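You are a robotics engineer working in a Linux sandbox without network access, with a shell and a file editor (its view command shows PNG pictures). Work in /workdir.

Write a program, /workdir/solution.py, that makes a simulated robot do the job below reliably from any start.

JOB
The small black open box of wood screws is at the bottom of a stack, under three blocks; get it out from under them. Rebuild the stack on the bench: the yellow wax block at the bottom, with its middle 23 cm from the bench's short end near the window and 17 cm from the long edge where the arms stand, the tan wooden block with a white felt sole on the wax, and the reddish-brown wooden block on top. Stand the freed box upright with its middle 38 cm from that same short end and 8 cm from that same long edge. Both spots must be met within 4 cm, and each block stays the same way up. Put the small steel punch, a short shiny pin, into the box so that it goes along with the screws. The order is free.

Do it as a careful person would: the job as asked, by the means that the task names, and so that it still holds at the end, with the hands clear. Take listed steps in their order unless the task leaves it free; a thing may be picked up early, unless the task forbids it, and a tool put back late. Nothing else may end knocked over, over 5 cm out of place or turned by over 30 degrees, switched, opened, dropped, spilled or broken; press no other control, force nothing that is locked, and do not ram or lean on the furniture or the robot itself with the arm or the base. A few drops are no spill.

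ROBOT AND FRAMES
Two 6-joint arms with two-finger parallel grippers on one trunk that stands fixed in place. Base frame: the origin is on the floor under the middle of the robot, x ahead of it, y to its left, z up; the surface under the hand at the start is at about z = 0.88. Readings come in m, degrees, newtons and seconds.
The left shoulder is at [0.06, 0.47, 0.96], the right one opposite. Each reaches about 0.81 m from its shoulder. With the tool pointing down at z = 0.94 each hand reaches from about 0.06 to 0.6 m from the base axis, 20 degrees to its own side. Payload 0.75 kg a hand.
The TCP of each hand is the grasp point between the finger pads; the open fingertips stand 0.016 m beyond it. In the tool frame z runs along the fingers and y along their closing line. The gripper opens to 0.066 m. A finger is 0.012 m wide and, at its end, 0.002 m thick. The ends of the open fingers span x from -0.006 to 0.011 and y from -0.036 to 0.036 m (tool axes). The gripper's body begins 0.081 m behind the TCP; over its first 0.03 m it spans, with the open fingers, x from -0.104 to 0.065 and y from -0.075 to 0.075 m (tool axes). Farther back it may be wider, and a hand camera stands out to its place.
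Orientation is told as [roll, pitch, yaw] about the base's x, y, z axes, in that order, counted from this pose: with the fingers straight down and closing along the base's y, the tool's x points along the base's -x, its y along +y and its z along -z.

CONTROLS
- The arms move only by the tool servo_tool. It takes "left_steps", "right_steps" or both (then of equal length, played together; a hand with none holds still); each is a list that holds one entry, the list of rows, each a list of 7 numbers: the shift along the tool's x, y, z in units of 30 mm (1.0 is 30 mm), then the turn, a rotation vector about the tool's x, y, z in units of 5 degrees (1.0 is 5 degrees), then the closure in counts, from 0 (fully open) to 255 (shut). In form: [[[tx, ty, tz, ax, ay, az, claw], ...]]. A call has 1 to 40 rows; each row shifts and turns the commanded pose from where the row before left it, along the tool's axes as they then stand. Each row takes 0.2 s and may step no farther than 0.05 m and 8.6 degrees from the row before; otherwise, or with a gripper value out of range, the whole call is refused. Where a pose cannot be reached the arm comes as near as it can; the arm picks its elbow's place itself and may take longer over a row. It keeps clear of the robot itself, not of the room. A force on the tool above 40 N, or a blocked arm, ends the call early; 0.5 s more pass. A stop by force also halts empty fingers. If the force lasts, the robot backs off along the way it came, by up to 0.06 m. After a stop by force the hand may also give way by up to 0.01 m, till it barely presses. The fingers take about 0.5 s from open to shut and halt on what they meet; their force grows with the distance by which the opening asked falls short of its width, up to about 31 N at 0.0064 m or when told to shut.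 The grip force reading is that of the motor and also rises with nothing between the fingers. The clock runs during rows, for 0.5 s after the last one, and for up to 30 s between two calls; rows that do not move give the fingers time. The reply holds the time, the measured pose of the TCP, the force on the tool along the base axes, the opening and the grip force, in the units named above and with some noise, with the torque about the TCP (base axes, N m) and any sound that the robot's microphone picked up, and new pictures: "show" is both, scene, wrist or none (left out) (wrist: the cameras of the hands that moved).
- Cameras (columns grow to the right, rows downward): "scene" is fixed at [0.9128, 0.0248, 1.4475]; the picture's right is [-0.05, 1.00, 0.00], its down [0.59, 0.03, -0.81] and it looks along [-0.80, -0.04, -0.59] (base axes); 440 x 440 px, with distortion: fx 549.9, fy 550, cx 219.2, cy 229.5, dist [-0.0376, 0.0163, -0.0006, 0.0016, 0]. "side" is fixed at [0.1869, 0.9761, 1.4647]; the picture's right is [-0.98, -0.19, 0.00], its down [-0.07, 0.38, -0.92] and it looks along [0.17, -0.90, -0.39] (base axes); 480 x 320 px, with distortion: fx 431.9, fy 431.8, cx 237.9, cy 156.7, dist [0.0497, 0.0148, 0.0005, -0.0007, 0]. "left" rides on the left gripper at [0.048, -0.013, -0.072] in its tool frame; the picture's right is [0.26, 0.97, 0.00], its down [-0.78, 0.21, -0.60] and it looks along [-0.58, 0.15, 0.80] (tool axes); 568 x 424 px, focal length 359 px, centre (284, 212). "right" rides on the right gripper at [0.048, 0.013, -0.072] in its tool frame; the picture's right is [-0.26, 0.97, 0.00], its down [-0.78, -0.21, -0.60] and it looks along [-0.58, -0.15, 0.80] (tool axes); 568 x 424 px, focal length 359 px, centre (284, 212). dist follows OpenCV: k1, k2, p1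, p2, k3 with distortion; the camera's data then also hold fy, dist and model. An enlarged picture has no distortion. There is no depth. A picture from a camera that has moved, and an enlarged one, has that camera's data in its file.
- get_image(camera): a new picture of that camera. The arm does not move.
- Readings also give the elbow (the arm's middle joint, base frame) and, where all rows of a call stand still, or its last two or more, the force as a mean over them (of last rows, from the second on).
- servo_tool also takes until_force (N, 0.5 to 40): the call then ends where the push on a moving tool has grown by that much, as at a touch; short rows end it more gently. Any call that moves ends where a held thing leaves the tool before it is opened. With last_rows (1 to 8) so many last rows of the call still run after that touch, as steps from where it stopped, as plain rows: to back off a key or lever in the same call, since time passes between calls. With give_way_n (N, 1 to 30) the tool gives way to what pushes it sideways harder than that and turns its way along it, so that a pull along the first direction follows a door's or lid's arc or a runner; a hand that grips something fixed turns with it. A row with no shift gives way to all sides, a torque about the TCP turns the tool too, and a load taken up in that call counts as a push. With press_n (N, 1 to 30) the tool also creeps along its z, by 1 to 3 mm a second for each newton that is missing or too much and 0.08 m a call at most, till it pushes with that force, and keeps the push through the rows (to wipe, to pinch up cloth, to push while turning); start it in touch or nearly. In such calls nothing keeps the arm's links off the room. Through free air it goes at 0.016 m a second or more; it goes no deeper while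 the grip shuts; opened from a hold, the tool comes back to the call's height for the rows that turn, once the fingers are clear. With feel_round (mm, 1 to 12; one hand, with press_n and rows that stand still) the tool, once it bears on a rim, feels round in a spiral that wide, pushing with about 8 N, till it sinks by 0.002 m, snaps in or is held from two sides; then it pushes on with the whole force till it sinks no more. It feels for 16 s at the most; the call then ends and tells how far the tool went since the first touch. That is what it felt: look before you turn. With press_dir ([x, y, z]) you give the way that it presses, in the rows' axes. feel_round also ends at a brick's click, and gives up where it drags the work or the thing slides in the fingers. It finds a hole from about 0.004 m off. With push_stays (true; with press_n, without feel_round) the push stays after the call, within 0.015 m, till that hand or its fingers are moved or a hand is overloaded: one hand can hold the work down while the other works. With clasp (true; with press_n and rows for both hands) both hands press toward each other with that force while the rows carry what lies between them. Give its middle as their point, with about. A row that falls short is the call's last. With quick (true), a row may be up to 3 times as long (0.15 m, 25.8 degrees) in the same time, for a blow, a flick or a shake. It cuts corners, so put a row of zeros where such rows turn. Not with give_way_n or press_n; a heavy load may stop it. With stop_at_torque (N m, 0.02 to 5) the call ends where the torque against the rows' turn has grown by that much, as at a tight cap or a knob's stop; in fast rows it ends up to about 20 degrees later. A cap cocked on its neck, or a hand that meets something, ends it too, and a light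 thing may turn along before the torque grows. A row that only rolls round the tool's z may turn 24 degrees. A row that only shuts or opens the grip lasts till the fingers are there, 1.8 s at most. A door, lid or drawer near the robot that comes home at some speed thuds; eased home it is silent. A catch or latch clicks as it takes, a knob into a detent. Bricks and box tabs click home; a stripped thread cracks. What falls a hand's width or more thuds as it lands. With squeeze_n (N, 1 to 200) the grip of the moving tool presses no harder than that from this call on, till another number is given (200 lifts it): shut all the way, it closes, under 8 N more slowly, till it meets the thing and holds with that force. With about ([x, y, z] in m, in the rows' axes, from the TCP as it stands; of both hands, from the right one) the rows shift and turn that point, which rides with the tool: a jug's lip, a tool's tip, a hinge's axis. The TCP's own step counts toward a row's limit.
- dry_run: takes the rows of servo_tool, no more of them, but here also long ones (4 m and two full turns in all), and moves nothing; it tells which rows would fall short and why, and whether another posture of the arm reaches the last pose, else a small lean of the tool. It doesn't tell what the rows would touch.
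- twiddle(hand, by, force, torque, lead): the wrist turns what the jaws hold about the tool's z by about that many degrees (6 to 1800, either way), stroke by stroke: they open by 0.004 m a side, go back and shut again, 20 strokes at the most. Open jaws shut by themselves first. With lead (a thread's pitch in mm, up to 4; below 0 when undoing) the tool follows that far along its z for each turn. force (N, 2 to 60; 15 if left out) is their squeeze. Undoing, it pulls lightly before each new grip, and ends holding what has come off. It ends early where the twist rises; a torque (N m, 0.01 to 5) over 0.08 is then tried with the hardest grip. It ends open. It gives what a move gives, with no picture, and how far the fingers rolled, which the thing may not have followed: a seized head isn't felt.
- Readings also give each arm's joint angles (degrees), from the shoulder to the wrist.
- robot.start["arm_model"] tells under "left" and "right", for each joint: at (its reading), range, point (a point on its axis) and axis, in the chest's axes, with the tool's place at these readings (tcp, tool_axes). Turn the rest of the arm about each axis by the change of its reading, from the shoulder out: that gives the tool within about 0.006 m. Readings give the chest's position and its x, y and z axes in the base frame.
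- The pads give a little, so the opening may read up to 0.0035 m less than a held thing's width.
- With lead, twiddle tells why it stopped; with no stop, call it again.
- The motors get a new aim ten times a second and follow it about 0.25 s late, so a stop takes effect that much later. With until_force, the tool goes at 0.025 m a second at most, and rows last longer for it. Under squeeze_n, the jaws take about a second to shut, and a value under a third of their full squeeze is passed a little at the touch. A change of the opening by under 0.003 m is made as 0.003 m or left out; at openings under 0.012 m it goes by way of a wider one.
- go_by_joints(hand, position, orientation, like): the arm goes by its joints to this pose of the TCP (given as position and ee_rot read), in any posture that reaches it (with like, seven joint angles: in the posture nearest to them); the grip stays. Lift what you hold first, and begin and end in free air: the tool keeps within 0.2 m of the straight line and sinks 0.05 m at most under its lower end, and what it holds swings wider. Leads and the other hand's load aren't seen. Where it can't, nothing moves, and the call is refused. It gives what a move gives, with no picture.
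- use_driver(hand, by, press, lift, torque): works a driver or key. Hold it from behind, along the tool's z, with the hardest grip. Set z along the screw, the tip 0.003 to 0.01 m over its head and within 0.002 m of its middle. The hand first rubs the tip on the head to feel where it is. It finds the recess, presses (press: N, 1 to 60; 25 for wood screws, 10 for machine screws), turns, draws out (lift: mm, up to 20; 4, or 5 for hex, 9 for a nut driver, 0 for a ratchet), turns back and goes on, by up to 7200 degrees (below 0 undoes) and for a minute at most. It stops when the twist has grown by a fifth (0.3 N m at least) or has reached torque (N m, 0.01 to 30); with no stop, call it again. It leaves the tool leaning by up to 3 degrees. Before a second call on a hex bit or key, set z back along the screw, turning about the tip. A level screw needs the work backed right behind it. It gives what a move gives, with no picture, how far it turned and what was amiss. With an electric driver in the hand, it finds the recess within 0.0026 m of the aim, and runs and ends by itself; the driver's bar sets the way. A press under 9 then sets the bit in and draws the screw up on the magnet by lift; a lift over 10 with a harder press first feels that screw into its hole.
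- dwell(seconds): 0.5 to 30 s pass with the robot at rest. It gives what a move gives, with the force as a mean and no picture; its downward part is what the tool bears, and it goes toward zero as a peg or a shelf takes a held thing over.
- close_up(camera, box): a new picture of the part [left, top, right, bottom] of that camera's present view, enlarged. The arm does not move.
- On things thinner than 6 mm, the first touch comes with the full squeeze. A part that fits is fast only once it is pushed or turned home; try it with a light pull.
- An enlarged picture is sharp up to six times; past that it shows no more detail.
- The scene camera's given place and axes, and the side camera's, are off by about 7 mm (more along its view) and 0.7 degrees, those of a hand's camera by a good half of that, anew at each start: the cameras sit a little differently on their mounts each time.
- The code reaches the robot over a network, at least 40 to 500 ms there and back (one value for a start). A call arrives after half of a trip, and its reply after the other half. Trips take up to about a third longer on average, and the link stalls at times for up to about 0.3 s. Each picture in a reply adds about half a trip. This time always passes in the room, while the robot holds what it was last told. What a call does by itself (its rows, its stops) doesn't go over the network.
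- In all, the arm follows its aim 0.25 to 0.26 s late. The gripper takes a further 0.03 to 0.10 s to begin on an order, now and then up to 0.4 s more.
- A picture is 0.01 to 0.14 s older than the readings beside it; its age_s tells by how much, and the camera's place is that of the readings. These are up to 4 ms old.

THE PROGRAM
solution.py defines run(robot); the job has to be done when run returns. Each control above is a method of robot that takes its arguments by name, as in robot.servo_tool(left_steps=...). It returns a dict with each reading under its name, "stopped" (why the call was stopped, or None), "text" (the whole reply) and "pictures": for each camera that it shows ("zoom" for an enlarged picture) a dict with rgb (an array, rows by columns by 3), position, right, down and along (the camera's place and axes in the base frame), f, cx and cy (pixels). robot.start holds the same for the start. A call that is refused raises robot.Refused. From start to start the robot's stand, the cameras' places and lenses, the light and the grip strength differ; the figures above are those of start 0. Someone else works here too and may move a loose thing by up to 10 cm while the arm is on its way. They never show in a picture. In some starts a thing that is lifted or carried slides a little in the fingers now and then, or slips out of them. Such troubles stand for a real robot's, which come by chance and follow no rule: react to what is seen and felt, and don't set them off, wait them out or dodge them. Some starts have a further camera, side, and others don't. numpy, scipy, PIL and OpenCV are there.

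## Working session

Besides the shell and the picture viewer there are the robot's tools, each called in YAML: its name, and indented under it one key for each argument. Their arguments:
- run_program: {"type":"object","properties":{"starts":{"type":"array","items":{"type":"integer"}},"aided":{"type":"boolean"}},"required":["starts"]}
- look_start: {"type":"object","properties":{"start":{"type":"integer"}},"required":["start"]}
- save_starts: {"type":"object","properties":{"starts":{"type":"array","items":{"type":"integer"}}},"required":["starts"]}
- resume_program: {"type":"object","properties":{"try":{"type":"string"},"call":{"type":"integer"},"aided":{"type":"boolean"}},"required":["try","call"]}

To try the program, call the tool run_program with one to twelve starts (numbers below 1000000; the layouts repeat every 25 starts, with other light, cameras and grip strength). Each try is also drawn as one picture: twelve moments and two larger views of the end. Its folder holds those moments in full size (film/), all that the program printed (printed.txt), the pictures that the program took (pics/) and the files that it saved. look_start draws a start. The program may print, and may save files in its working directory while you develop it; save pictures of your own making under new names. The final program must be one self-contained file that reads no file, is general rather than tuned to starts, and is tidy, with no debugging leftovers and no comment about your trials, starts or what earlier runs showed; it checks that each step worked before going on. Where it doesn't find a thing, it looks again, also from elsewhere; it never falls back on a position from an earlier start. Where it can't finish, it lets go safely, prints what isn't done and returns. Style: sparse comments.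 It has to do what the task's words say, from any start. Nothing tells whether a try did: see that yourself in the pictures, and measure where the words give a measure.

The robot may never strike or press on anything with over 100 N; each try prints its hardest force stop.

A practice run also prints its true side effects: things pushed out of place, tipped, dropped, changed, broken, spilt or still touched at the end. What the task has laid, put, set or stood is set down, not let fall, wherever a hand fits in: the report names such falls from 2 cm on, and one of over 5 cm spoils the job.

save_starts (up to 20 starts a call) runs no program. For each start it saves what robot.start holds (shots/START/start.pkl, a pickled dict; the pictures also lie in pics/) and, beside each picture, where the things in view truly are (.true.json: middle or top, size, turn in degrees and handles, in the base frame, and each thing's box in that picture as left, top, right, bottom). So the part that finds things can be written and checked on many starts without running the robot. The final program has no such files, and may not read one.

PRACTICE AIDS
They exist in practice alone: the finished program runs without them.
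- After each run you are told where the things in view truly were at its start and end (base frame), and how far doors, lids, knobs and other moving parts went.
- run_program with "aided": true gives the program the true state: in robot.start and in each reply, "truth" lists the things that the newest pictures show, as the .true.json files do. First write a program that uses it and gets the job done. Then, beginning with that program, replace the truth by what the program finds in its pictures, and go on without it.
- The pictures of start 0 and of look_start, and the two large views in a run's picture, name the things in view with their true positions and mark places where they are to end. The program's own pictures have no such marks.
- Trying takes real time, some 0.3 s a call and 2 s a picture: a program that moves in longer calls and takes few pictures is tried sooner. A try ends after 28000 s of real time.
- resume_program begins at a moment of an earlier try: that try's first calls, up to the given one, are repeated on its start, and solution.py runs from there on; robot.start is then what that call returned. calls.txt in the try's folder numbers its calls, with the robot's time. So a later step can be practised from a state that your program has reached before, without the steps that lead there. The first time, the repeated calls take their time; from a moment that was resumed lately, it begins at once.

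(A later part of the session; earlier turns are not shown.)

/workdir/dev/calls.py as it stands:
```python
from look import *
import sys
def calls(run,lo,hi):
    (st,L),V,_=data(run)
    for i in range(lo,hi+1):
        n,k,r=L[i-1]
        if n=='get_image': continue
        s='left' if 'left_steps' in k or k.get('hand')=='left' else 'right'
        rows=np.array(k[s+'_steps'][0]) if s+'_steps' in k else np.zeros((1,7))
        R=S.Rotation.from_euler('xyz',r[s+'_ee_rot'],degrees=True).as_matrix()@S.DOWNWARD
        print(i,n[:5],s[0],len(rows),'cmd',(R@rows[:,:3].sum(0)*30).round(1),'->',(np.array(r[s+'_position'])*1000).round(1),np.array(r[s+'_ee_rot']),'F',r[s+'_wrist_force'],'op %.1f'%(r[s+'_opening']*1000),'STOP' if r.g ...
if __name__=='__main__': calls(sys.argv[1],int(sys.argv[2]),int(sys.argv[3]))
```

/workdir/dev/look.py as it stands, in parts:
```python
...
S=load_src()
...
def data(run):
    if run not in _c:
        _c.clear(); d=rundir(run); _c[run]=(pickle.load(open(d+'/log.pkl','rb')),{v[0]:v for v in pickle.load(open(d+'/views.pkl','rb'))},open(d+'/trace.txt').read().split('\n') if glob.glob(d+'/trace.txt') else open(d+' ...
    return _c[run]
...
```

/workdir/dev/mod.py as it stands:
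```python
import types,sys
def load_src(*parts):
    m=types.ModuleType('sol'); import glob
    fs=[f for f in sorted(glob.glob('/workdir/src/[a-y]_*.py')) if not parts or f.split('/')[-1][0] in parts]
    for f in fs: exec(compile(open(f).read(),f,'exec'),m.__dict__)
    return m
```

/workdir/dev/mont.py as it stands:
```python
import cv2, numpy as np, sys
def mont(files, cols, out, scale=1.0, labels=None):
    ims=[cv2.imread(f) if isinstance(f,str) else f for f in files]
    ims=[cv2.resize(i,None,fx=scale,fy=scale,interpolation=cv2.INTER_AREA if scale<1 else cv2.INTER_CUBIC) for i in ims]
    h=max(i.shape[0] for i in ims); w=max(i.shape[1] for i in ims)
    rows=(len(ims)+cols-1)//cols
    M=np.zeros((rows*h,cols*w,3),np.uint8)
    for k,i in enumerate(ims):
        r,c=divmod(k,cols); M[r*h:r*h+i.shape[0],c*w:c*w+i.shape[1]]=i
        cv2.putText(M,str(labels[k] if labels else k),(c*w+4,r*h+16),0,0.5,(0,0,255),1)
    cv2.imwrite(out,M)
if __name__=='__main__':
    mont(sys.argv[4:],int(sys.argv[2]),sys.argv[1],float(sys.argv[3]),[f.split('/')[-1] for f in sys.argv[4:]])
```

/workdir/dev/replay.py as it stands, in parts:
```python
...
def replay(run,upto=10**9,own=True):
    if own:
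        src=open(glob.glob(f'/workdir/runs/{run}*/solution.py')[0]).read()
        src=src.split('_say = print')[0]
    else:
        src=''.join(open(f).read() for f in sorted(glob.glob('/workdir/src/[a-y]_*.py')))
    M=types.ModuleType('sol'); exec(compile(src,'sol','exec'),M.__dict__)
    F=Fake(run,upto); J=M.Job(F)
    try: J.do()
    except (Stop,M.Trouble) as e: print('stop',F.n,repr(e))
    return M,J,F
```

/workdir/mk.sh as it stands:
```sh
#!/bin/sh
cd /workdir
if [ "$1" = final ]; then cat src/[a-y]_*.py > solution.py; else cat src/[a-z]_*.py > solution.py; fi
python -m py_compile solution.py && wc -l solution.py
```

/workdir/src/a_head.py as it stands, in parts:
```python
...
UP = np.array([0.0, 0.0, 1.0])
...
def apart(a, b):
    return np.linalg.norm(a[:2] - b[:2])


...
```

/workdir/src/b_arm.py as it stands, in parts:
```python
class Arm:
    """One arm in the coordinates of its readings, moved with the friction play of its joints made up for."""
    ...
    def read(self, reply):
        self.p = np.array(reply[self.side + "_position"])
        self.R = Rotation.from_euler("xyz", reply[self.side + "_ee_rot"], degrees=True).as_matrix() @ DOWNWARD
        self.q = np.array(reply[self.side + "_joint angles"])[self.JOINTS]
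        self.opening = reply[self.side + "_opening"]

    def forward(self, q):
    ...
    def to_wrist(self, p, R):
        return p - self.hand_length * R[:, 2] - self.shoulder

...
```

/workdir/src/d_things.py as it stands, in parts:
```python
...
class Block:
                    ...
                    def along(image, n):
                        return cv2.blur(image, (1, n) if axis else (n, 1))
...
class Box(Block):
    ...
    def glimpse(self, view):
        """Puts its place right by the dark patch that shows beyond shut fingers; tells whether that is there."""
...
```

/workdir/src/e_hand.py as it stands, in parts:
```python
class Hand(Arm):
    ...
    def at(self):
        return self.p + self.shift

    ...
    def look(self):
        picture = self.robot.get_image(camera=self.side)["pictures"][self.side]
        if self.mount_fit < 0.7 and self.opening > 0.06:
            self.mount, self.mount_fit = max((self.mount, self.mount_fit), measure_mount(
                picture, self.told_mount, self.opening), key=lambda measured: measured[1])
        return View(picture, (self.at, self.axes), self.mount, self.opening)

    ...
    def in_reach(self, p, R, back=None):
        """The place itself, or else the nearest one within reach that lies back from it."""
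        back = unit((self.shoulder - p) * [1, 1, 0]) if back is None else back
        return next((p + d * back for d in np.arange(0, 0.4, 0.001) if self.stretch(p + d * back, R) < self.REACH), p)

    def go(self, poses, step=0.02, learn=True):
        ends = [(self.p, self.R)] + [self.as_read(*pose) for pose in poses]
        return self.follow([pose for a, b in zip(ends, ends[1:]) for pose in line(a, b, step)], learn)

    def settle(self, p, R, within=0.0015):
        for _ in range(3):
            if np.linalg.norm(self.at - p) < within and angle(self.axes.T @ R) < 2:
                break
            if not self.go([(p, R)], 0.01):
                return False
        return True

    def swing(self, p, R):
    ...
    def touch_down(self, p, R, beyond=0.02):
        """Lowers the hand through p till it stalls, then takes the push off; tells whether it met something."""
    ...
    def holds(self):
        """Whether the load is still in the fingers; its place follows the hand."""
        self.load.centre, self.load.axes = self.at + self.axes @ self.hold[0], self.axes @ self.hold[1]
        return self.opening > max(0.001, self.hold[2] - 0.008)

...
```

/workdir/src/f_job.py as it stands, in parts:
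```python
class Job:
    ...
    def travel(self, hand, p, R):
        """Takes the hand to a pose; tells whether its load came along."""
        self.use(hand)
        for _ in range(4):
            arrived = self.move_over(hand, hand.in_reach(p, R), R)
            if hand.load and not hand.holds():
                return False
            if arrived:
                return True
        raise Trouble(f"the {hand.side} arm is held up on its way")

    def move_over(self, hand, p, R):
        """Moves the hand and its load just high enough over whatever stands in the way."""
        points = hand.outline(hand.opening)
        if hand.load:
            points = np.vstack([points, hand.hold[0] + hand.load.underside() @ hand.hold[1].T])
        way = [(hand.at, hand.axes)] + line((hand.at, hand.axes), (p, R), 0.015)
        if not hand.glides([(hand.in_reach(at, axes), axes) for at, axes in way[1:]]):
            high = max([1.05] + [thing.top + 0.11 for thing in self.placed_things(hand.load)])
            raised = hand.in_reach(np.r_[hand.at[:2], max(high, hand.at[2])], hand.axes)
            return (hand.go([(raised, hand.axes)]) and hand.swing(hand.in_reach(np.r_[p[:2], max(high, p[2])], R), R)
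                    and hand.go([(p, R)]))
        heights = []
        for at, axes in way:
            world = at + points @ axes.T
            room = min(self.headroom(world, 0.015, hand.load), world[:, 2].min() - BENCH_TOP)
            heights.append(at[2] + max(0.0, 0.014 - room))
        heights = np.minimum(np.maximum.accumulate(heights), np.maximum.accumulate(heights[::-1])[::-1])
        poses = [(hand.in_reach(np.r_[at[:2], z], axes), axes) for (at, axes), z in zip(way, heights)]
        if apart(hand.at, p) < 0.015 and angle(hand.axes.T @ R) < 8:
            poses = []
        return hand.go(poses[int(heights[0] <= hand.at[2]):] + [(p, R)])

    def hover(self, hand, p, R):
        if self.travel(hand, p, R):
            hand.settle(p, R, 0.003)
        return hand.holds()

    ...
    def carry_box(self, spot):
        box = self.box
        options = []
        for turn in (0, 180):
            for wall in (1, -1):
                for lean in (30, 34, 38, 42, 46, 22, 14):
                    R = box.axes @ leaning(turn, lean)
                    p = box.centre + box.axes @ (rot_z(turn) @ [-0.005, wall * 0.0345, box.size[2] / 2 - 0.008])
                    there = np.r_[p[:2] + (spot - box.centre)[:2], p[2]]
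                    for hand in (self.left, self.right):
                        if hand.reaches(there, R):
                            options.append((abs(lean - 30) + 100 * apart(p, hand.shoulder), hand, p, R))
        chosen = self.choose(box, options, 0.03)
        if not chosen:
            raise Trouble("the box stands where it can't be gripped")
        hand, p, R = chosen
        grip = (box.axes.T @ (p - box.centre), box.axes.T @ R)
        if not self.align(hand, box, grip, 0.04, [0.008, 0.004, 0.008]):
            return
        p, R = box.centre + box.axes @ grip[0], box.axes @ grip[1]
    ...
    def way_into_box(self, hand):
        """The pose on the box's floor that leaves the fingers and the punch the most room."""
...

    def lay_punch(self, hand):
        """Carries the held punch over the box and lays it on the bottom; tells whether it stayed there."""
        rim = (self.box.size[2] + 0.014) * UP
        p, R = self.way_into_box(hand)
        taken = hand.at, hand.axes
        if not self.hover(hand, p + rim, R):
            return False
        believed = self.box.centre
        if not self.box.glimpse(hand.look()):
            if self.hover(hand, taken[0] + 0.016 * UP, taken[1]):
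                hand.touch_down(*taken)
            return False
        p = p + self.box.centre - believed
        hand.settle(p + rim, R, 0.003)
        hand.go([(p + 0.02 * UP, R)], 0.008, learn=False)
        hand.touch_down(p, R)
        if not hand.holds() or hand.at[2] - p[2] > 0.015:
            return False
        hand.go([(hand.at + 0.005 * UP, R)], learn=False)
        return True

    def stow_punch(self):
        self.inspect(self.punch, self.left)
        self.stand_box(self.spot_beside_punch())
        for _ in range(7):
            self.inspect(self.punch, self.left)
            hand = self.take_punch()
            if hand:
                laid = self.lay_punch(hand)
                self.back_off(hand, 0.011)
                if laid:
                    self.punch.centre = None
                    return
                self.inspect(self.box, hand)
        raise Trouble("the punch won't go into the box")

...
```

```bash
cd /workdir && python - <<'E'
def sub(f,a,b):
    s=open(f).read(); assert s.count(a)==1,(f,a,s.count(a)); open(f,'w').write(s.replace(a,b))
def between(f,a,b,new):
    s=open(f).read(); i=s.index(a); j=s.index(b,i); open(f,'w').write(s[:i]+new+s[j:])
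D='src/d_things.py'; J='src/f_job.py'
between(J,"    def lay_punch(self, hand):","    def stow_punch",'''    def lay_punch(self, hand):
        """Lays the held punch on the bottom of the box, or else back where it lay; tells whether it is in."""
        rim = (self.box.size[2] + 0.014) * UP
        p, R = self.way_into_box(hand)
        taken, believed = (hand.at, hand.axes), self.box.centre
        if self.hover(hand, p + rim, R) and self.box.glimpse(hand.look()):
            p = p + self.box.centre - believed
            hand.settle(p + rim, R, 0.003)
            hand.go([(p + 0.02 * UP, R)], 0.008, learn=False)
            hand.touch_down(p, R)
            if hand.holds() and hand.at[2] - p[2] < 0.015:
                hand.go([(hand.at + 0.005 * UP, R)], learn=False)
                return True
        if hand.holds() and self.hover(hand, taken[0] + 0.016 * UP, taken[1]):
            hand.touch_down(*taken)
        return False

''')
E
./mk.sh
```

```text
1253 solution.py
```

run_program:
  starts: [17,18,21,23,24,25,26,28]
  aided: true

```text
start 17: the program ran to its end; ended at 232 s after 140 calls; force stops 0; side effects: none; picture: runs/011_start17/film.png
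truly, at the start (base frame, m): beeswax block middle [0.43, -0.02, 0.985], turned -90.0 degrees; assembly end top [0.575, 0.245, 0.88], turned -90.0 degrees; waxing block middle [0.43, -0.02, 0.961], turned -90.0 degrees; cherry block middle [0.43, -0.02, 0.94], turned -90.0 degrees; box of wood screws middle [0.43, -0.02, 0.906], turned 0.0 degrees; centre punch middle [0.354, 0.1, 0.885], turned -90.0 degrees; near stile middle [0.54, -0.042, 0.885], turned 180.0 degrees
truly, at the end (base frame, m): beeswax block middle [0.391, -0.162, 0.892], turned -86.0 degrees; waxing block middle [0.393, -0.16, 0.916], turned -86.0 degrees; cherry block middle [0.393, -0.159, 0.936], turned -86.0 degrees; box of wood screws middle [0.292, -0.02, 0.906], turned 0.0 degrees; centre punch middle [0.292, -0.024, 0.888], turned -90.0 degrees; near stile middle [0.54, -0.042, 0.885], turned 180.0 degrees
calls 139 t=232 fails at ; 
wax (-4 3) tan (2 2 24) red (0 1 20) box (-13 -5) punch (0 -4 -18)

start 18: the program ran to its end; ended at 348 s after 166 calls; force stops 0; side effects: none; picture: runs/011_start18/film.png
truly, at the start (base frame, m): beeswax block middle [0.43, 0.03, 0.985], turned -90.0 degrees; assembly end top [0.575, 0.295, 0.88], turned -90.0 degrees; waxing block middle [0.43, 0.03, 0.961], turned -90.0 degrees; cherry block middle [0.43, 0.03, 0.94], turned -90.0 degrees; box of wood screws middle [0.43, 0.03, 0.906], turned 0.0 degrees; centre punch middle [0.354, 0.15, 0.885], turned -90.0 degrees; near stile middle [0.54, 0.008, 0.885], turned 180.0 degrees
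truly, at the end (base frame, m): beeswax block middle [0.398, -0.126, 0.892], turned -91.0 degrees; assembly end top [0.575, 0.295, 0.88], turned -90.0 degrees; waxing block middle [0.4, -0.124, 0.916], turned -92.0 degrees; cherry block middle [0.398, -0.123, 0.936], turned -92.0 degrees; box of wood screws middle [0.307, 0.018, 0.906], turned 0.0 degrees; centre punch middle [0.304, 0.016, 0.888], turned -90.0 degrees; back panel insert middle [0.605, 0.415, 0.9], turned -1.0 degrees; drying sticker middle [0.535, 0.515, 0.889], turned -90.0 degrees; back panel insert middle [0.621, 0.403, 0.903], turned 2.0 degrees; near stile middle [0.54, 0.008, 0.885], turned 180.0 degrees
calls 165 t=347 fails at 108; 
wax (3 -11) tan (2 2 24) red (-2 1 20) box (2 -17) punch (-3 -2 -18)

start 21: the program ran to its end; ended at 184 s after 110 calls; force stops 4, the hardest at 40 N; side effects: none; picture: runs/011_start21/film.png
truly, at the start (base frame, m): beeswax block middle [0.48, -0.02, 0.985], turned -90.0 degrees; assembly end top [0.625, 0.245, 0.88], turned -90.0 degrees; waxing block middle [0.48, -0.02, 0.961], turned -90.0 degrees; cherry block middle [0.48, -0.02, 0.94], turned -90.0 degrees; box of wood screws middle [0.48, -0.02, 0.906], turned 0.0 degrees; centre punch middle [0.404, 0.1, 0.885], turned -90.0 degrees; near stile middle [0.59, -0.042, 0.885], turned 180.0 degrees
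truly, at the end (base frame, m): beeswax block middle [0.439, -0.148, 0.892], turned -87.0 degrees; assembly end top [0.625, 0.245, 0.88], turned -90.0 degrees; waxing block middle [0.438, -0.146, 0.916], turned -87.0 degrees; cherry block middle [0.439, -0.145, 0.936], turned -87.0 degrees; box of wood screws middle [0.464, -0.01, 0.906], turned 0.0 degrees; centre punch middle [0.404, 0.1, 0.885], turned -90.0 degrees; drying sticker middle [0.585, 0.465, 0.889], turned -90.0 degrees; back panel insert middle [0.655, 0.365, 0.9], turned -1.0 degrees; near stile middle [0.59, -0.042, 0.885], turned 180.0 degrees
Not done: stand the box on its spot; put the punch into the box (the left arm is held up on its way).
calls 109 t=184 fails at ; !![99 t=165.3] stopped in row 3 (left hand): the force on the tool; !![100 t=166.7] stopped in row 4 (left hand): the force on the tool; !![101 t=168.1] stopped in row 4 (left hand): the force on the tool; !![102 t=169.7] stopped in row 5 (left hand): the force on the tool
wax (-6 17) tan (-1 2 24) red (1 1 20) box (109 5) punch (-60 110 -21)

start 23: the program ran to its end; ended at 257 s after 153 calls; force stops 0; side effects: none; picture: runs/011_start23/film.png
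truly, at the start (base frame, m): beeswax block middle [0.48, -0.02, 0.985], turned -90.0 degrees; assembly end top [0.625, 0.245, 0.88], turned -90.0 degrees; waxing block middle [0.48, -0.02, 0.961], turned -90.0 degrees; cherry block middle [0.48, -0.02, 0.94], turned -90.0 degrees; box of wood screws middle [0.48, -0.02, 0.906], turned 0.0 degrees; centre punch middle [0.404, 0.1, 0.885], turned -90.0 degrees; near stile middle [0.59, -0.042, 0.885], turned 180.0 degrees
truly, at the end (base frame, m): beeswax block middle [0.436, -0.157, 0.892], turned -84.0 degrees; assembly end top [0.625, 0.245, 0.88], turned -90.0 degrees; waxing block middle [0.438, -0.155, 0.916], turned -84.0 degrees; cherry block middle [0.44, -0.155, 0.936], turned -84.0 degrees; box of wood screws middle [0.351, -0.013, 0.906], turned 3.0 degrees; centre punch middle [0.353, -0.016, 0.888], turned -87.0 degrees; drying sticker middle [0.585, 0.465, 0.889], turned -90.0 degrees; back panel insert middle [0.655, 0.365, 0.9], turned -1.0 degrees; back panel insert middle [0.671, 0.353, 0.903], turned 2.0 degrees; near stile middle [0.59, -0.042, 0.885], turned 180.0 degrees
calls 152 t=257 fails at 31; 
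wax (-9 8) tan (2 2 24) red (2 0 20) box (-4 2) punch (2 -3 -18)

start 24: the program ran to its end; ended at 245 s after 163 calls; force stops 0; side effects: none; picture: runs/011_start24/film.png
truly, at the start (base frame, m): beeswax block middle [0.43, -0.02, 0.985], turned -90.0 degrees; assembly end top [0.575, 0.245, 0.88], turned -90.0 degrees; waxing block middle [0.43, -0.02, 0.961], turned -90.0 degrees; cherry block middle [0.43, -0.02, 0.94], turned -90.0 degrees; box of wood screws middle [0.43, -0.02, 0.906], turned 0.0 degrees; centre punch middle [0.354, 0.1, 0.885], turned -90.0 degrees; near stile middle [0.54, -0.042, 0.885], turned 180.0 degrees
truly, at the end (base frame, m): beeswax block middle [0.384, -0.152, 0.892], turned -83.0 degrees; assembly end top [0.575, 0.245, 0.88], turned -90.0 degrees; waxing block middle [0.386, -0.149, 0.916], turned -83.0 degrees; cherry block middle [0.387, -0.148, 0.936], turned -83.0 degrees; box of wood screws middle [0.289, -0.012, 0.906], turned 0.0 degrees; centre punch middle [0.289, -0.016, 0.888], turned -91.0 degrees; drying sticker middle [0.535, 0.465, 0.889], turned -90.0 degrees; back panel insert middle [0.605, 0.365, 0.9], turned -1.0 degrees; back panel insert middle [0.621, 0.353, 0.903], turned 2.0 degrees; near stile middle [0.54, -0.042, 0.885], turned 180.0 degrees
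calls 162 t=245 fails at ; !![103 t=164.2] stopped in row 2 (left hand): the held thing left t
wax (-11 13) tan (2 3 24) red (1 1 20) box (-16 3) punch (0 -4 -18)

start 25: the program ran to its end; ended at 250 s after 156 calls; force stops 0; side effects: none; picture: runs/011_start25/film.png
truly, at the start (base frame, m): beeswax block middle [0.48, 0.03, 0.985], turned -90.0 degrees; assembly end top [0.625, 0.295, 0.88], turned -90.0 degrees; waxing block middle [0.48, 0.03, 0.961], turned -90.0 degrees; cherry block middle [0.48, 0.03, 0.94], turned -90.0 degrees; box of wood screws middle [0.48, 0.03, 0.906], turned 0.0 degrees; centre punch middle [0.404, 0.15, 0.885], turned -90.0 degrees; near stile middle [0.59, 0.007, 0.885], turned 180.0 degrees
truly, at the end (base frame, m): beeswax block middle [0.448, -0.124, 0.892], turned -91.0 degrees; assembly end top [0.625, 0.295, 0.88], turned -90.0 degrees; waxing block middle [0.451, -0.124, 0.916], turned -92.0 degrees; cherry block middle [0.455, -0.123, 0.936], turned -92.0 degrees; box of wood screws middle [0.357, 0.025, 0.906], turned 0.0 degrees; centre punch middle [0.353, 0.023, 0.888], turned -92.0 degrees; drying sticker middle [0.585, 0.515, 0.889], turned -90.0 degrees; back panel insert middle [0.655, 0.415, 0.9], turned -1.0 degrees
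calls 155 t=250 fails at ; 
wax (3 -9) tan (3 0 24) red (4 1 20) box (2 -10) punch (-4 -2 -18)

start 26: the program ran to its end; ended at 220 s after 137 calls; force stops 0; side effects: none; picture: runs/011_start26/film.png
truly, at the start (base frame, m): beeswax block middle [0.43, 0.03, 0.985], turned -90.0 degrees; assembly end top [0.575, 0.295, 0.88], turned -90.0 degrees; waxing block middle [0.43, 0.03, 0.961], turned -90.0 degrees; cherry block middle [0.43, 0.03, 0.94], turned -90.0 degrees; box of wood screws middle [0.43, 0.03, 0.906], turned 0.0 degrees; centre punch middle [0.354, 0.15, 0.885], turned -90.0 degrees; near stile middle [0.54, 0.008, 0.885], turned 180.0 degrees
truly, at the end (base frame, m): beeswax block middle [0.398, -0.113, 0.892], turned -93.0 degrees; assembly end top [0.575, 0.295, 0.88], turned -90.0 degrees; waxing block middle [0.4, -0.11, 0.916], turned -93.0 degrees; cherry block middle [0.4, -0.108, 0.936], turned -92.0 degrees; box of wood screws middle [0.303, 0.026, 0.906], turned 0.0 degrees; centre punch middle [0.302, 0.02, 0.888], turned -91.0 degrees; back panel insert middle [0.605, 0.415, 0.9], turned -1.0 degrees; drying sticker middle [0.535, 0.515, 0.889], turned -90.0 degrees; back panel insert middle [0.621, 0.403, 0.903], turned 2.0 degrees; near stile middle [0.54, 0.008, 0.885], turned 180.0 degrees
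calls 136 t=220 fails at ; 
wax (3 2) tan (2 3 24) red (0 2 20) box (-2 -9) punch (-1 -6 -18)

start 28: the program ran to its end; ended at 312 s after 162 calls; force stops 0; side effects: none; picture: runs/011_start28/film.png
truly, at the start (base frame, m): beeswax block middle [0.48, 0.03, 0.985], turned -90.0 degrees; assembly end top [0.625, 0.295, 0.88], turned -90.0 degrees; waxing block middle [0.48, 0.03, 0.961], turned -90.0 degrees; cherry block middle [0.48, 0.03, 0.94], turned -90.0 degrees; box of wood screws middle [0.48, 0.03, 0.906], turned 0.0 degrees; centre punch middle [0.404, 0.15, 0.885], turned -90.0 degrees; near stile middle [0.59, 0.007, 0.885], turned 180.0 degrees
truly, at the end (base frame, m): beeswax block middle [0.448, -0.128, 0.892], turned -92.0 degrees; assembly end top [0.625, 0.295, 0.88], turned -90.0 degrees; waxing block middle [0.448, -0.128, 0.916], turned -92.0 degrees; cherry block middle [0.45, -0.127, 0.936], turned -92.0 degrees; box of wood screws middle [0.364, 0.013, 0.906], turned 1.0 degrees; centre punch middle [0.356, 0.008, 0.888], turned -89.0 degrees; drying sticker middle [0.585, 0.515, 0.889], turned -90.0 degrees; back panel insert middle [0.655, 0.415, 0.9], turned -1.0 degrees
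calls 161 t=311 fails at ; 
wax (3 -13) tan (0 0 24) red (2 1 20) box (9 -22) punch (-8 -5 -18)
```

```bash
cd /workdir/dev && tail -n 12 ../runs/011_start21/trace.txt | cut -c1-130 | grep -v '!!'; python calls.py 011_start21 92 104; python - <<'E'
from look import *
import types
for run,lo,hi in(('011_start21',96,102),('010_start23',99,104)):
    (st,L),V,_=data(run); a=S.Arm(types.SimpleNamespace(start=st),'left')
    for i in range(lo,hi+1):
        r=L[i-1][2]; a.read(r); J=a.forward(a.q)[2]
        print(i,'stretch %.3f'%np.linalg.norm(a.to_wrist(a.p,a.R)),a.q,'tau',(J.T@np.r_[r['left_wrist_force'],r['left_torque']]).round(2))
E
```

```text
85 t=147 > stand_box 
87   track box l ok (483 -26 900) yaw -0 q 0.85 (0.67, 1.0) tw [-2.1  0.  -0. ] err (3 -6 -6) -0 tilt 0
92   track box l ok (482 -28 902) yaw -1 q 0.73 (0.71, 0.79) tw [-2.4 -0.5 -0. ] err (2 -8 -4) -1 tilt 0
92   align box True h=0.040 at (478 8 959) lean 34
95   grasp box True 2.7 at (477 5 920)
102 t=170 > clear_hands 
105   touch_down  True (4 -2 2) open 2.7
true corner (275 -395)
93 servo l 3 cmd [0. 0. 0.] -> [481.6  17.  960. ] [ -2.3  34.1 178.3] F [12.1, -18.6, 0.2] op 30.0 
94 servo l 7 cmd [ -4.7  -1.4 -67.5] -> [479.5  13.7 920.2] [ -2.8  33.6 177.5] F [3.1, -3.1, 5.8] op 30.0 
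95 servo l 3 cmd [0. 0. 0.] -> [479.6  14.2 919.5] [ -3.1  33.7 177.3] F [-1.2, 2.7, 4.3] op 2.7 
96 servo l 3 cmd [ 3.2 -0.3 46. ] -> [478.1  15.5 927.5] [ -3.9  32.3 176.6] F [0.5, 0.2, -12.2] op 2.7 
97 servo l 2 cmd [1.5 0.7 3.4] -> [478.7  15.5 928.1] [ -3.6  32.5 176.9] F [11.9, -18.8, -6.6] op 2.7 
98 servo l 2 cmd [ 2.6 -1.6  8.6] -> [481.1  14.1 932.1] [ -3.   33.3 177.5] F [0.7, -2.1, -13.3] op 2.7 
99 servo l 12 cmd [-136.8   25.1  -28.2] -> [473.3  18.6 921.1] [ -4.6  32.2 176.5] F [-15.1, 23.4, -8.1] op 2.9 STOP
100 servo l 13 cmd [-123.5   18.7   32.9] -> [468.5  20.7 923.9] [ -5.9  31.6 175.9] F [-15.1, 22.8, -7.0] op 2.9 STOP
101 servo l 13 cmd [-119.    17.9   30.5] -> [463.4  22.8 923.4] [ -6.7  30.9 175.4] F [-15.0, 22.9, -6.3] op 2.9 STOP
102 servo l 13 cmd [-114.2   15.6   30.5] -> [459.1  24.7 929.1] [ -7.6  30.5 175. ] F [-13.9, 21.7, -7.6] op 2.9 STOP
103 servo l 2 cmd [ 2.7 -1.   5.2] -> [462.3  25.4 927.6] [ -7.9  30.9 174.8] F [-5.9, 8.3, -4.0] op 2.7 
104 servo l 3 cmd [-0.8 -2.  24.4] -> [462.7  23.5 930. ] [ -6.8  31.2 175.5] F [18.3, -28.3, -4.5] op 2.7 
96 stretch 0.573 [  56.    46.2   49.2  -29.7   69.6 -119.4] tau [-0.24  7.52  4.35  1.03  0.54 -0.09]
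97 stretch 0.573 [  56.    46.2   49.2  -29.9   69.4 -119.1] tau [ 2.3   3.84 -1.52  0.54 -3.48 -0.09]
98 stretch 0.574 [  56.    46.2   48.8  -30.3   69.2 -118.7] tau [ 0.72  7.9   4.12  1.36 -0.08 -0.02]
99 stretch 0.568 [  56.4   45.5   51.7  -30.5   68.8 -118.1] tau [-2.7   5.81  8.41  0.81  5.49 -0.12]
100 stretch 0.569 [  56.8   45.3   51.6  -30.4   70.5 -118.5] tau [-2.3   5.04  7.87  0.76  5.31 -0.16]
101 stretch 0.567 [  57.    44.8   52.3  -30.2   71.2 -118.9] tau [-2.36  4.44  7.52  0.73  5.18 -0.05]
102 stretch 0.567 [  57.3   44.2   52.3  -30.2   72.7 -119.2] tau [-2.32  5.13  7.69  0.77  5.05 -0.12]
99 stretch 0.579 [  54.9   47.9   45.5  -25.1   72.8 -122.2] tau [-0.66  7.75  5.94  0.85  2.13 -0.04]
100 stretch 0.580 [  55.    47.9   44.6  -25.1   72.8 -122.2] tau [ 0.2   6.92  3.85  0.83  0.57 -0.09]
101 stretch 0.581 [  55.    47.9   44.1  -25.1   72.7 -121.8] tau [ 1.51  4.43  0.06  0.56 -2.23 -0.11]
102 stretch 0.576 [  55.4   47.    47.4  -25.6   71.5 -120.7] tau [-2.85  6.34  9.09  0.59  6.25 -0.11]
103 stretch 0.571 [  55.8   45.4   50.6  -25.8   70.5 -119.3] tau [-1.57  5.08  8.47  0.86  5.84 -0.04]
104 stretch 0.506 [  66.8   30.5   78.1  -31.3   63.1 -101.3] tau [ 1.04  1.67 -4.67 -0.48 -3.98 -0.07]
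```

```bash
cd /workdir && cat > dev/ed.py <<'E'
A,B,C,D,H,J,Z=('/workdir/src/'+f for f in('a_head.py','b_arm.py','c_sight.py','d_things.py','e_hand.py','f_job.py','z_record.py'))
def sub(f,a,b):
    s=open(f).read(); assert s.count(a)==1,(f,a,s.count(a)); open(f,'w').write(s.replace(a,b))
def between(f,a,b,new):
    s=open(f).read(); i=s.index(a); j=s.index(b,i); open(f,'w').write(s[:i]+new+s[j:])
E
cd dev; python - <<'E'
from ed import *
sub(J,'''        for _ in range(4):
            arrived = self.move_over(hand, hand.in_reach(p, R), R)
''','''        step = 0.007 if hand.load is self.box else 0.02
        for attempt in range(5):
            arrived = self.move_over(hand, hand.in_reach(p, R), R, step / (1 + attempt))
''')
sub(J,'''        """Takes the hand to a pose; tells whether its load came along."""''','''        """Takes the hand to a pose, more slowly after a stop; tells whether its load came along."""''')
sub(J,"def move_over(self, hand, p, R):","def move_over(self, hand, p, R, step):")
sub(J,'''            return (hand.go([(raised, hand.axes)]) and hand.swing(hand.in_reach(np.r_[p[:2], max(high, p[2])], R), R)
                    and hand.go([(p, R)]))''','''            above = hand.in_reach(np.r_[p[:2], max(high, p[2])], R)
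            return hand.go([(raised, hand.axes)], step) and hand.swing(above, R) and hand.go([(p, R)], step)''')
sub(J,"hand.go(poses[int(heights[0] <= hand.at[2]):] + [(p, R)])","hand.go(poses[int(heights[0] <= hand.at[2]):] + [(p, R)], step)")
sub(J,"for lean in (30, 34, 38, 42, 46, 22, 14):","for lean in (42, 36, 30, 22, 14):")
sub(J,"abs(lean - 30) + 100 * apart(p, hand.shoulder)","abs(lean - 42) + 100 * apart(p, hand.shoulder)")
E
cd ..; ./mk.sh; cat runs/011_start18/trace.txt | cut -c1-140 | sed -n '50,75p'; grep -B3 -A14 '!!' runs/011_start24/trace.txt | cut -c1-140; grep -B2 -A3 FAIL runs/011_start23/trace.txt | cut -c1-140
```

```text
1254 solution.py
103   scan punch False 0.11
106   scan punch True 0.87
108   track punch l FAIL (352 152 885) yaw 0 q 0.01 tw [ 0.1 -0.3  0. ] err (88 -12 0) 0 tilt 86
108 t=239 > search punch
110   scan punch True 0.80
112   track punch l ok (264 172 885) yaw 0 q 0.78 tw [ 0.1 -0.3  0. ] err (-0 8 0) 0 tilt 86
112 t=246 > stand_box 
114   track box l ok (429 35 901) yaw 2 q 0.88 (0.61, 1.0) tw [ 0.1 -0.5  0. ] err (-1 5 -5) 2 tilt 0
116   track box l ok (429 34 903) yaw 2 q 0.75 (0.64, 0.81) tw [ 0.5 -1.  -0. ] err (-1 4 -3) 2 tilt 0
116   align box True h=0.040 at (422 68 958) lean 31
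122   grasp box True 5.1 at (422 69 918)
132   touch_down  True (0 -0 -4) open 5.1
137   track box l ok (306 25 900) yaw 2 q 0.86 (0.62, 1.0) tw [ 0.3 -1.   0. ] err (-1 6 -6) 2 tilt 0
139   track punch l ok (263 172 885) yaw 0 q 0.76 tw [ 0.3 -1.   0. ] err (-1 8 0) 0 tilt 86
141   track punch l ok (263 172 885) yaw 3 q 0.76 tw [ 0.3 -1.   0. ] err (-1 8 0) 3 tilt 86
141   align punch True h=0.030 at (263 172 927) lean 12
148   touch_down  True (1 -1 -2) open 22.8
149   grasp punch True 4.7 at (264 171 895)
151   glimpse True (-4 -1 0)
158   touch_down  True (1 -1 2) open 4.7
162 t=338 > stand_box 
164   track box l ok (306 24 898) yaw 2 q 0.86 (0.6, 1.0) tw [ 1.7 -1.6 -0. ] err (-1 6 -8) 2 tilt 0
164 t=341 > clear_hands 
true corner (225 -345)
94   track box l ok (437 -21 902) yaw 2 q 0.75 (0.66, 0.82) tw [ 1.7 -2.7 -0. ] err (7 -1 -4) 2 tilt 0
94   align box True h=0.040 at (428 14 956) lean 31
100   grasp box True 2.7 at (431 13 919)
   !![103 t=164.2] stopped in row 2 (left hand): the held thing left the tool; the commanded pose is now the measured one ['stopped in row 2
108   track box l ok (437 -21 900) yaw 3 q 0.86 (0.67, 1.0) tw [ 1.6 -2.9  0. ] err (7 0 -6) 2 tilt 0
111   track box l ok (438 -22 902) yaw 3 q 0.75 (0.68, 0.81) tw [ 2.2 -3.5 -0. ] err (8 -1 -4) 2 tilt 0
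111   align box True h=0.040 at (431 13 961) lean 31
115   grasp box True 5.1 at (431 13 917)
126   touch_down  True (1 -1 -3) open 5.3
131   track box l ok (296 -8 900) yaw 3 q 0.86 (0.67, 1.0) tw [ 1.8 -3.6  0. ] err (7 2 -6) 3 tilt 0
133   track punch l ok (361 104 885) yaw -177 q 0.76 tw [ 1.8 -3.6  0. ] err (7 4 0) 3 tilt 86
136   track punch l ok (359 99 885) yaw -174 q 0.76 tw [ 1.8 -3.6  0. ] err (5 -1 0) 6 tilt 86
138   track punch l ok (358 99 885) yaw -177 q 0.80 tw [ 1.8 -3.6  0. ] err (4 -1 0) 3 tilt 86
138   align punch True h=0.030 at (360 99 929) lean 12
145   touch_down  True (2 -3 0) open 22.3
146   grasp punch True 4.6 at (361 96 897)
148   glimpse True (-5 -6 0)
155   touch_down  True (2 -3 5) open 4.6
27   align wax block True h=0.000 at (482 -26 1005) lean 37
28   grasp wax block True 47.4 at (482 -27 1006)
31   track wax block r FAIL (444 -159 911) yaw 92 q 0.41 (0.33, 0.79) tw [-3.8 -1.1  0. ] tilt 0 err (8 -1 7) -4 tilt 1
35   touch_down  True (1 2 6) open 47.4
39   track wax block r ok (443 -158 901) yaw 92 q 0.85 (0.83, 1.0) tw [-3.1 -1.2  0. ] err (7 -1 9) -4 tilt 0
39 t=60 > restack tan block
```

run_program:
  starts: [21,23,29,30,31,32,33,34]
  aided: true

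```text
start 21: the program ran to its end; ended at 277 s after 170 calls; force stops 0; side effects: none; picture: runs/012_start21/film.png
truly, at the start (base frame, m): beeswax block middle [0.48, -0.02, 0.985], turned -90.0 degrees; assembly end top [0.625, 0.245, 0.88], turned -90.0 degrees; waxing block middle [0.48, -0.02, 0.961], turned -90.0 degrees; cherry block middle [0.48, -0.02, 0.94], turned -90.0 degrees; box of wood screws middle [0.48, -0.02, 0.906], turned 0.0 degrees; centre punch middle [0.404, 0.1, 0.885], turned -90.0 degrees; near stile middle [0.59, -0.042, 0.885], turned 180.0 degrees
truly, at the end (base frame, m): beeswax block middle [0.438, -0.149, 0.892], turned -87.0 degrees; assembly end top [0.625, 0.245, 0.88], turned -90.0 degrees; waxing block middle [0.436, -0.147, 0.916], turned -87.0 degrees; cherry block middle [0.435, -0.147, 0.936], turned -86.0 degrees; box of wood screws middle [0.346, 0.001, 0.906], turned 0.0 degrees; centre punch middle [0.345, -0.005, 0.888], turned -103.0 degrees; drying sticker middle [0.585, 0.465, 0.889], turned -90.0 degrees; back panel insert middle [0.655, 0.365, 0.9], turned -1.0 degrees; back panel insert middle [0.671, 0.353, 0.903], turned 2.0 degrees; near stile middle [0.59, -0.042, 0.885], turned 180.0 degrees
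calls 169 t=277 fails at 86; 
wax (-7 16) tan (-2 2 24) red (-1 0 20) box (-9 16) punch (-1 -6 -18)

start 23: the program ran to its end; ended at 216 s after 133 calls; force stops 5, the hardest at 40 N; side effects: none; picture: runs/012_start23/film.png
truly, at the start (base frame, m): beeswax block middle [0.48, -0.02, 0.985], turned -90.0 degrees; assembly end top [0.625, 0.245, 0.88], turned -90.0 degrees; waxing block middle [0.48, -0.02, 0.961], turned -90.0 degrees; cherry block middle [0.48, -0.02, 0.94], turned -90.0 degrees; box of wood screws middle [0.48, -0.02, 0.906], turned 0.0 degrees; centre punch middle [0.404, 0.1, 0.885], turned -90.0 degrees; near stile middle [0.59, -0.042, 0.885], turned 180.0 degrees
truly, at the end (base frame, m): beeswax block middle [0.435, -0.157, 0.892], turned -85.0 degrees; assembly end top [0.625, 0.245, 0.88], turned -90.0 degrees; waxing block middle [0.437, -0.154, 0.916], turned -85.0 degrees; cherry block middle [0.438, -0.155, 0.936], turned -84.0 degrees; box of wood screws middle [0.469, -0.017, 0.906], turned 0.0 degrees; centre punch middle [0.404, 0.1, 0.885], turned -90.0 degrees; drying sticker middle [0.585, 0.465, 0.889], turned -90.0 degrees; back panel insert middle [0.655, 0.365, 0.9], turned -1.0 degrees; near stile middle [0.59, -0.042, 0.885], turned 180.0 degrees; back panel insert middle [0.671, 0.353, 0.903], turned 2.0 degrees
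Not done: stand the box on its spot; put the punch into the box (the left arm is held up on its way).
calls 132 t=216 fails at 38; !![115 t=183.4] stopped in row 4 (left hand): the force on the tool; !![116 t=185.7] stopped in row 9 (left hand): the force on the tool; !![117 t=188.2] stopped in row 10 (left hand): the force on the too; !![118 t=190.8] stopped in row 10 (left hand): the force on the too; !![119 t=193.5] stopped in row 11 (left hand): the force on the too
wax (-10 8) tan (2 3 24) red (1 -1 20) box (114 -2) punch (-65 117 -21)

start 29: the program ran to its end; ended at 310 s after 199 calls; force stops 0; side effects: none; picture: runs/012_start29/film.png
truly, at the start (base frame, m): beeswax block middle [0.43, 0.03, 0.985], turned -90.0 degrees; assembly end top [0.575, 0.295, 0.88], turned -90.0 degrees; waxing block middle [0.43, 0.03, 0.961], turned -90.0 degrees; cherry block middle [0.43, 0.03, 0.94], turned -90.0 degrees; box of wood screws middle [0.43, 0.03, 0.906], turned 0.0 degrees; centre punch middle [0.354, 0.15, 0.885], turned -90.0 degrees; near stile middle [0.54, 0.008, 0.885], turned 180.0 degrees
truly, at the end (base frame, m): beeswax block middle [0.385, -0.099, 0.892], turned -86.0 degrees; assembly end top [0.575, 0.295, 0.88], turned -90.0 degrees; waxing block middle [0.386, -0.095, 0.916], turned -86.0 degrees; cherry block middle [0.389, -0.094, 0.936], turned -86.0 degrees; box of wood screws middle [0.294, 0.047, 0.906], turned -3.0 degrees; centre punch middle [0.292, 0.048, 0.888], turned -97.0 degrees; back panel insert middle [0.605, 0.415, 0.9], turned -1.0 degrees; drying sticker middle [0.535, 0.515, 0.889], turned -90.0 degrees; back panel insert middle [0.621, 0.403, 0.903], turned 2.0 degrees; near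 stile middle [0.54, 0.008, 0.885], turned 180.0 degrees
calls 198 t=310 fails at 118,120; 
wax (-10 16) tan (1 4 24) red (3 1 20) box (-11 12) punch (-2 1 -18)

start 30: the program ran to its end; ended at 216 s after 132 calls; force stops 6, the hardest at 40 N; side effects: none; picture: runs/012_start30/film.png
truly, at the start (base frame, m): beeswax block middle [0.48, -0.02, 0.985], turned -90.0 degrees; assembly end top [0.625, 0.245, 0.88], turned -90.0 degrees; waxing block middle [0.48, -0.02, 0.961], turned -90.0 degrees; cherry block middle [0.48, -0.02, 0.94], turned -90.0 degrees; box of wood screws middle [0.48, -0.02, 0.906], turned 0.0 degrees; centre punch middle [0.404, 0.1, 0.885], turned -90.0 degrees; near stile middle [0.59, -0.043, 0.885], turned 180.0 degrees
truly, at the end (base frame, m): beeswax block middle [0.45, -0.175, 0.892], turned -91.0 degrees; assembly end top [0.625, 0.245, 0.88], turned -90.0 degrees; waxing block middle [0.45, -0.175, 0.916], turned -91.0 degrees; cherry block middle [0.451, -0.174, 0.936], turned -92.0 degrees; box of wood screws middle [0.47, -0.024, 0.906], turned 0.0 degrees; centre punch middle [0.404, 0.1, 0.885], turned -90.0 degrees; drying sticker middle [0.585, 0.465, 0.889], turned -90.0 degrees; back panel insert middle [0.655, 0.365, 0.9], turned -1.0 degrees; back panel insert middle [0.671, 0.353, 0.903], turned 2.0 degrees
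Not done: stand the box on its spot; put the punch into the box (the left arm is held up on its way).
calls 131 t=216 fails at 67; !![117 t=189.1] stopped in row 2 (left hand): the force on the tool; !![118 t=190.8] stopped in row 6 (left hand): the force on the tool; !![119 t=192.8] stopped in row 8 (left hand): the force on the tool; !![120 t=195.3] stopped in row 10 (left hand): the force on the too; !![121 t=197.3] stopped in row 7 (left hand): the force on the tool; !![122 t=198.9] stopped in row 5 (left hand): the force on the tool
wax (5 -10) tan (0 0 24) red (1 1 20) box (115 -9) punch (-66 124 -21)

start 31: the program ran to its end; ended at 249 s after 161 calls; force stops 0; side effects: none; picture: runs/012_start31/film.png
truly, at the start (base frame, m): beeswax block middle [0.48, 0.03, 0.985], turned -90.0 degrees; assembly end top [0.625, 0.295, 0.88], turned -90.0 degrees; waxing block middle [0.48, 0.03, 0.961], turned -90.0 degrees; cherry block middle [0.48, 0.03, 0.94], turned -90.0 degrees; box of wood screws middle [0.48, 0.03, 0.906], turned 0.0 degrees; centre punch middle [0.404, 0.15, 0.885], turned -90.0 degrees; near stile middle [0.59, 0.008, 0.885], turned 180.0 degrees
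truly, at the end (base frame, m): beeswax block middle [0.446, -0.118, 0.892], turned -92.0 degrees; assembly end top [0.625, 0.295, 0.88], turned -90.0 degrees; waxing block middle [0.446, -0.117, 0.916], turned -92.0 degrees; cherry block middle [0.449, -0.114, 0.936], turned -92.0 degrees; box of wood screws middle [0.359, 0.032, 0.906], turned 0.0 degrees; centre punch middle [0.358, 0.026, 0.888], turned -91.0 degrees; drying sticker middle [0.585, 0.515, 0.889], turned -90.0 degrees; back panel insert middle [0.655, 0.415, 0.9], turned -1.0 degrees
calls 160 t=249 fails at ; 
wax (1 -3) tan (0 1 24) red (3 3 20) box (4 -3) punch (-1 -6 -18)

start 32: the program ran to its end; ended at 253 s after 146 calls; force stops 0; side effects: none; picture: runs/012_start32/film.png
truly, at the start (base frame, m): beeswax block middle [0.43, 0.03, 0.985], turned -90.0 degrees; assembly end top [0.575, 0.295, 0.88], turned -90.0 degrees; waxing block middle [0.43, 0.03, 0.961], turned -90.0 degrees; cherry block middle [0.43, 0.03, 0.94], turned -90.0 degrees; box of wood screws middle [0.43, 0.03, 0.906], turned 0.0 degrees; centre punch middle [0.354, 0.15, 0.885], turned -90.0 degrees; near stile middle [0.54, 0.008, 0.885], turned 180.0 degrees; back panel insert middle [0.605, 0.415, 0.9], turned -1.0 degrees; back panel insert middle [0.621, 0.403, 0.903], turned 2.0 degrees
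truly, at the end (base frame, m): beeswax block middle [0.392, -0.113, 0.892], turned -90.0 degrees; assembly end top [0.575, 0.295, 0.88], turned -90.0 degrees; waxing block middle [0.392, -0.111, 0.916], turned -91.0 degrees; cherry block middle [0.393, -0.108, 0.936], turned -90.0 degrees; box of wood screws middle [0.303, 0.026, 0.906], turned 0.0 degrees; centre punch middle [0.303, 0.022, 0.888], turned -90.0 degrees; back panel insert middle [0.605, 0.415, 0.9], turned -1.0 degrees; drying sticker middle [0.535, 0.515, 0.889], turned -90.0 degrees; back panel insert middle [0.621, 0.403, 0.903], turned 2.0 degrees; near stile middle [0.54, 0.008, 0.885], turned 180.0 degrees
calls 145 t=253 fails at ; 
wax (-3 2) tan (0 2 24) red (1 3 20) box (-2 -9) punch (0 -4 -18)

start 33: the program ran to its end; ended at 245 s after 152 calls; force stops 0; side effects: none; picture: runs/012_start33/film.png
truly, at the start (base frame, m): beeswax block middle [0.43, -0.02, 0.985], turned -90.0 degrees; assembly end top [0.575, 0.245, 0.88], turned -90.0 degrees; waxing block middle [0.43, -0.02, 0.961], turned -90.0 degrees; cherry block middle [0.43, -0.02, 0.94], turned -90.0 degrees; box of wood screws middle [0.43, -0.02, 0.906], turned 0.0 degrees; centre punch middle [0.354, 0.1, 0.885], turned -90.0 degrees; near stile middle [0.54, -0.043, 0.885], turned 180.0 degrees
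truly, at the end (base frame, m): beeswax block middle [0.397, -0.165, 0.892], turned -91.0 degrees; assembly end top [0.575, 0.245, 0.88], turned -90.0 degrees; waxing block middle [0.398, -0.162, 0.916], turned -91.0 degrees; cherry block middle [0.401, -0.161, 0.936], turned -91.0 degrees; box of wood screws middle [0.316, -0.016, 0.906], turned 0.0 degrees; centre punch middle [0.315, -0.02, 0.888], turned -90.0 degrees; drying sticker middle [0.535, 0.465, 0.889], turned -90.0 degrees; back panel insert middle [0.605, 0.365, 0.9], turned -1.0 degrees; back panel insert middle [0.621, 0.353, 0.903], turned 2.0 degrees; near stile middle [0.54, -0.043, 0.885], turned 180.0 degrees
calls 151 t=245 fails at 89; 
wax (2 0) tan (1 3 24) red (3 1 20) box (11 -1) punch (-1 -4 -18)

start 34: the program ran to its end; ended at 267 s after 169 calls; force stops 0; side effects: none; picture: runs/012_start34/film.png
truly, at the start (base frame, m): beeswax block middle [0.48, 0.03, 0.985], turned -90.0 degrees; assembly end top [0.625, 0.295, 0.88], turned -90.0 degrees; waxing block middle [0.48, 0.03, 0.961], turned -90.0 degrees; cherry block middle [0.48, 0.03, 0.94], turned -90.0 degrees; box of wood screws middle [0.48, 0.03, 0.906], turned 0.0 degrees; centre punch middle [0.404, 0.15, 0.885], turned -90.0 degrees; near stile middle [0.59, 0.008, 0.885], turned 180.0 degrees
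truly, at the end (base frame, m): beeswax block middle [0.445, -0.12, 0.892], turned -91.0 degrees; waxing block middle [0.447, -0.116, 0.916], turned -91.0 degrees; cherry block middle [0.448, -0.115, 0.936], turned -91.0 degrees; box of wood screws middle [0.359, 0.025, 0.906], turned 0.0 degrees; centre punch middle [0.359, 0.022, 0.888], turned -90.0 degrees; drying sticker middle [0.585, 0.515, 0.889], turned -90.0 degrees; back panel insert middle [0.655, 0.415, 0.9], turned -1.0 degrees
calls 168 t=266 fails at ; 
wax (-0 -5) tan (2 4 24) red (1 1 20) box (4 -10) punch (0 -3 -18)
```

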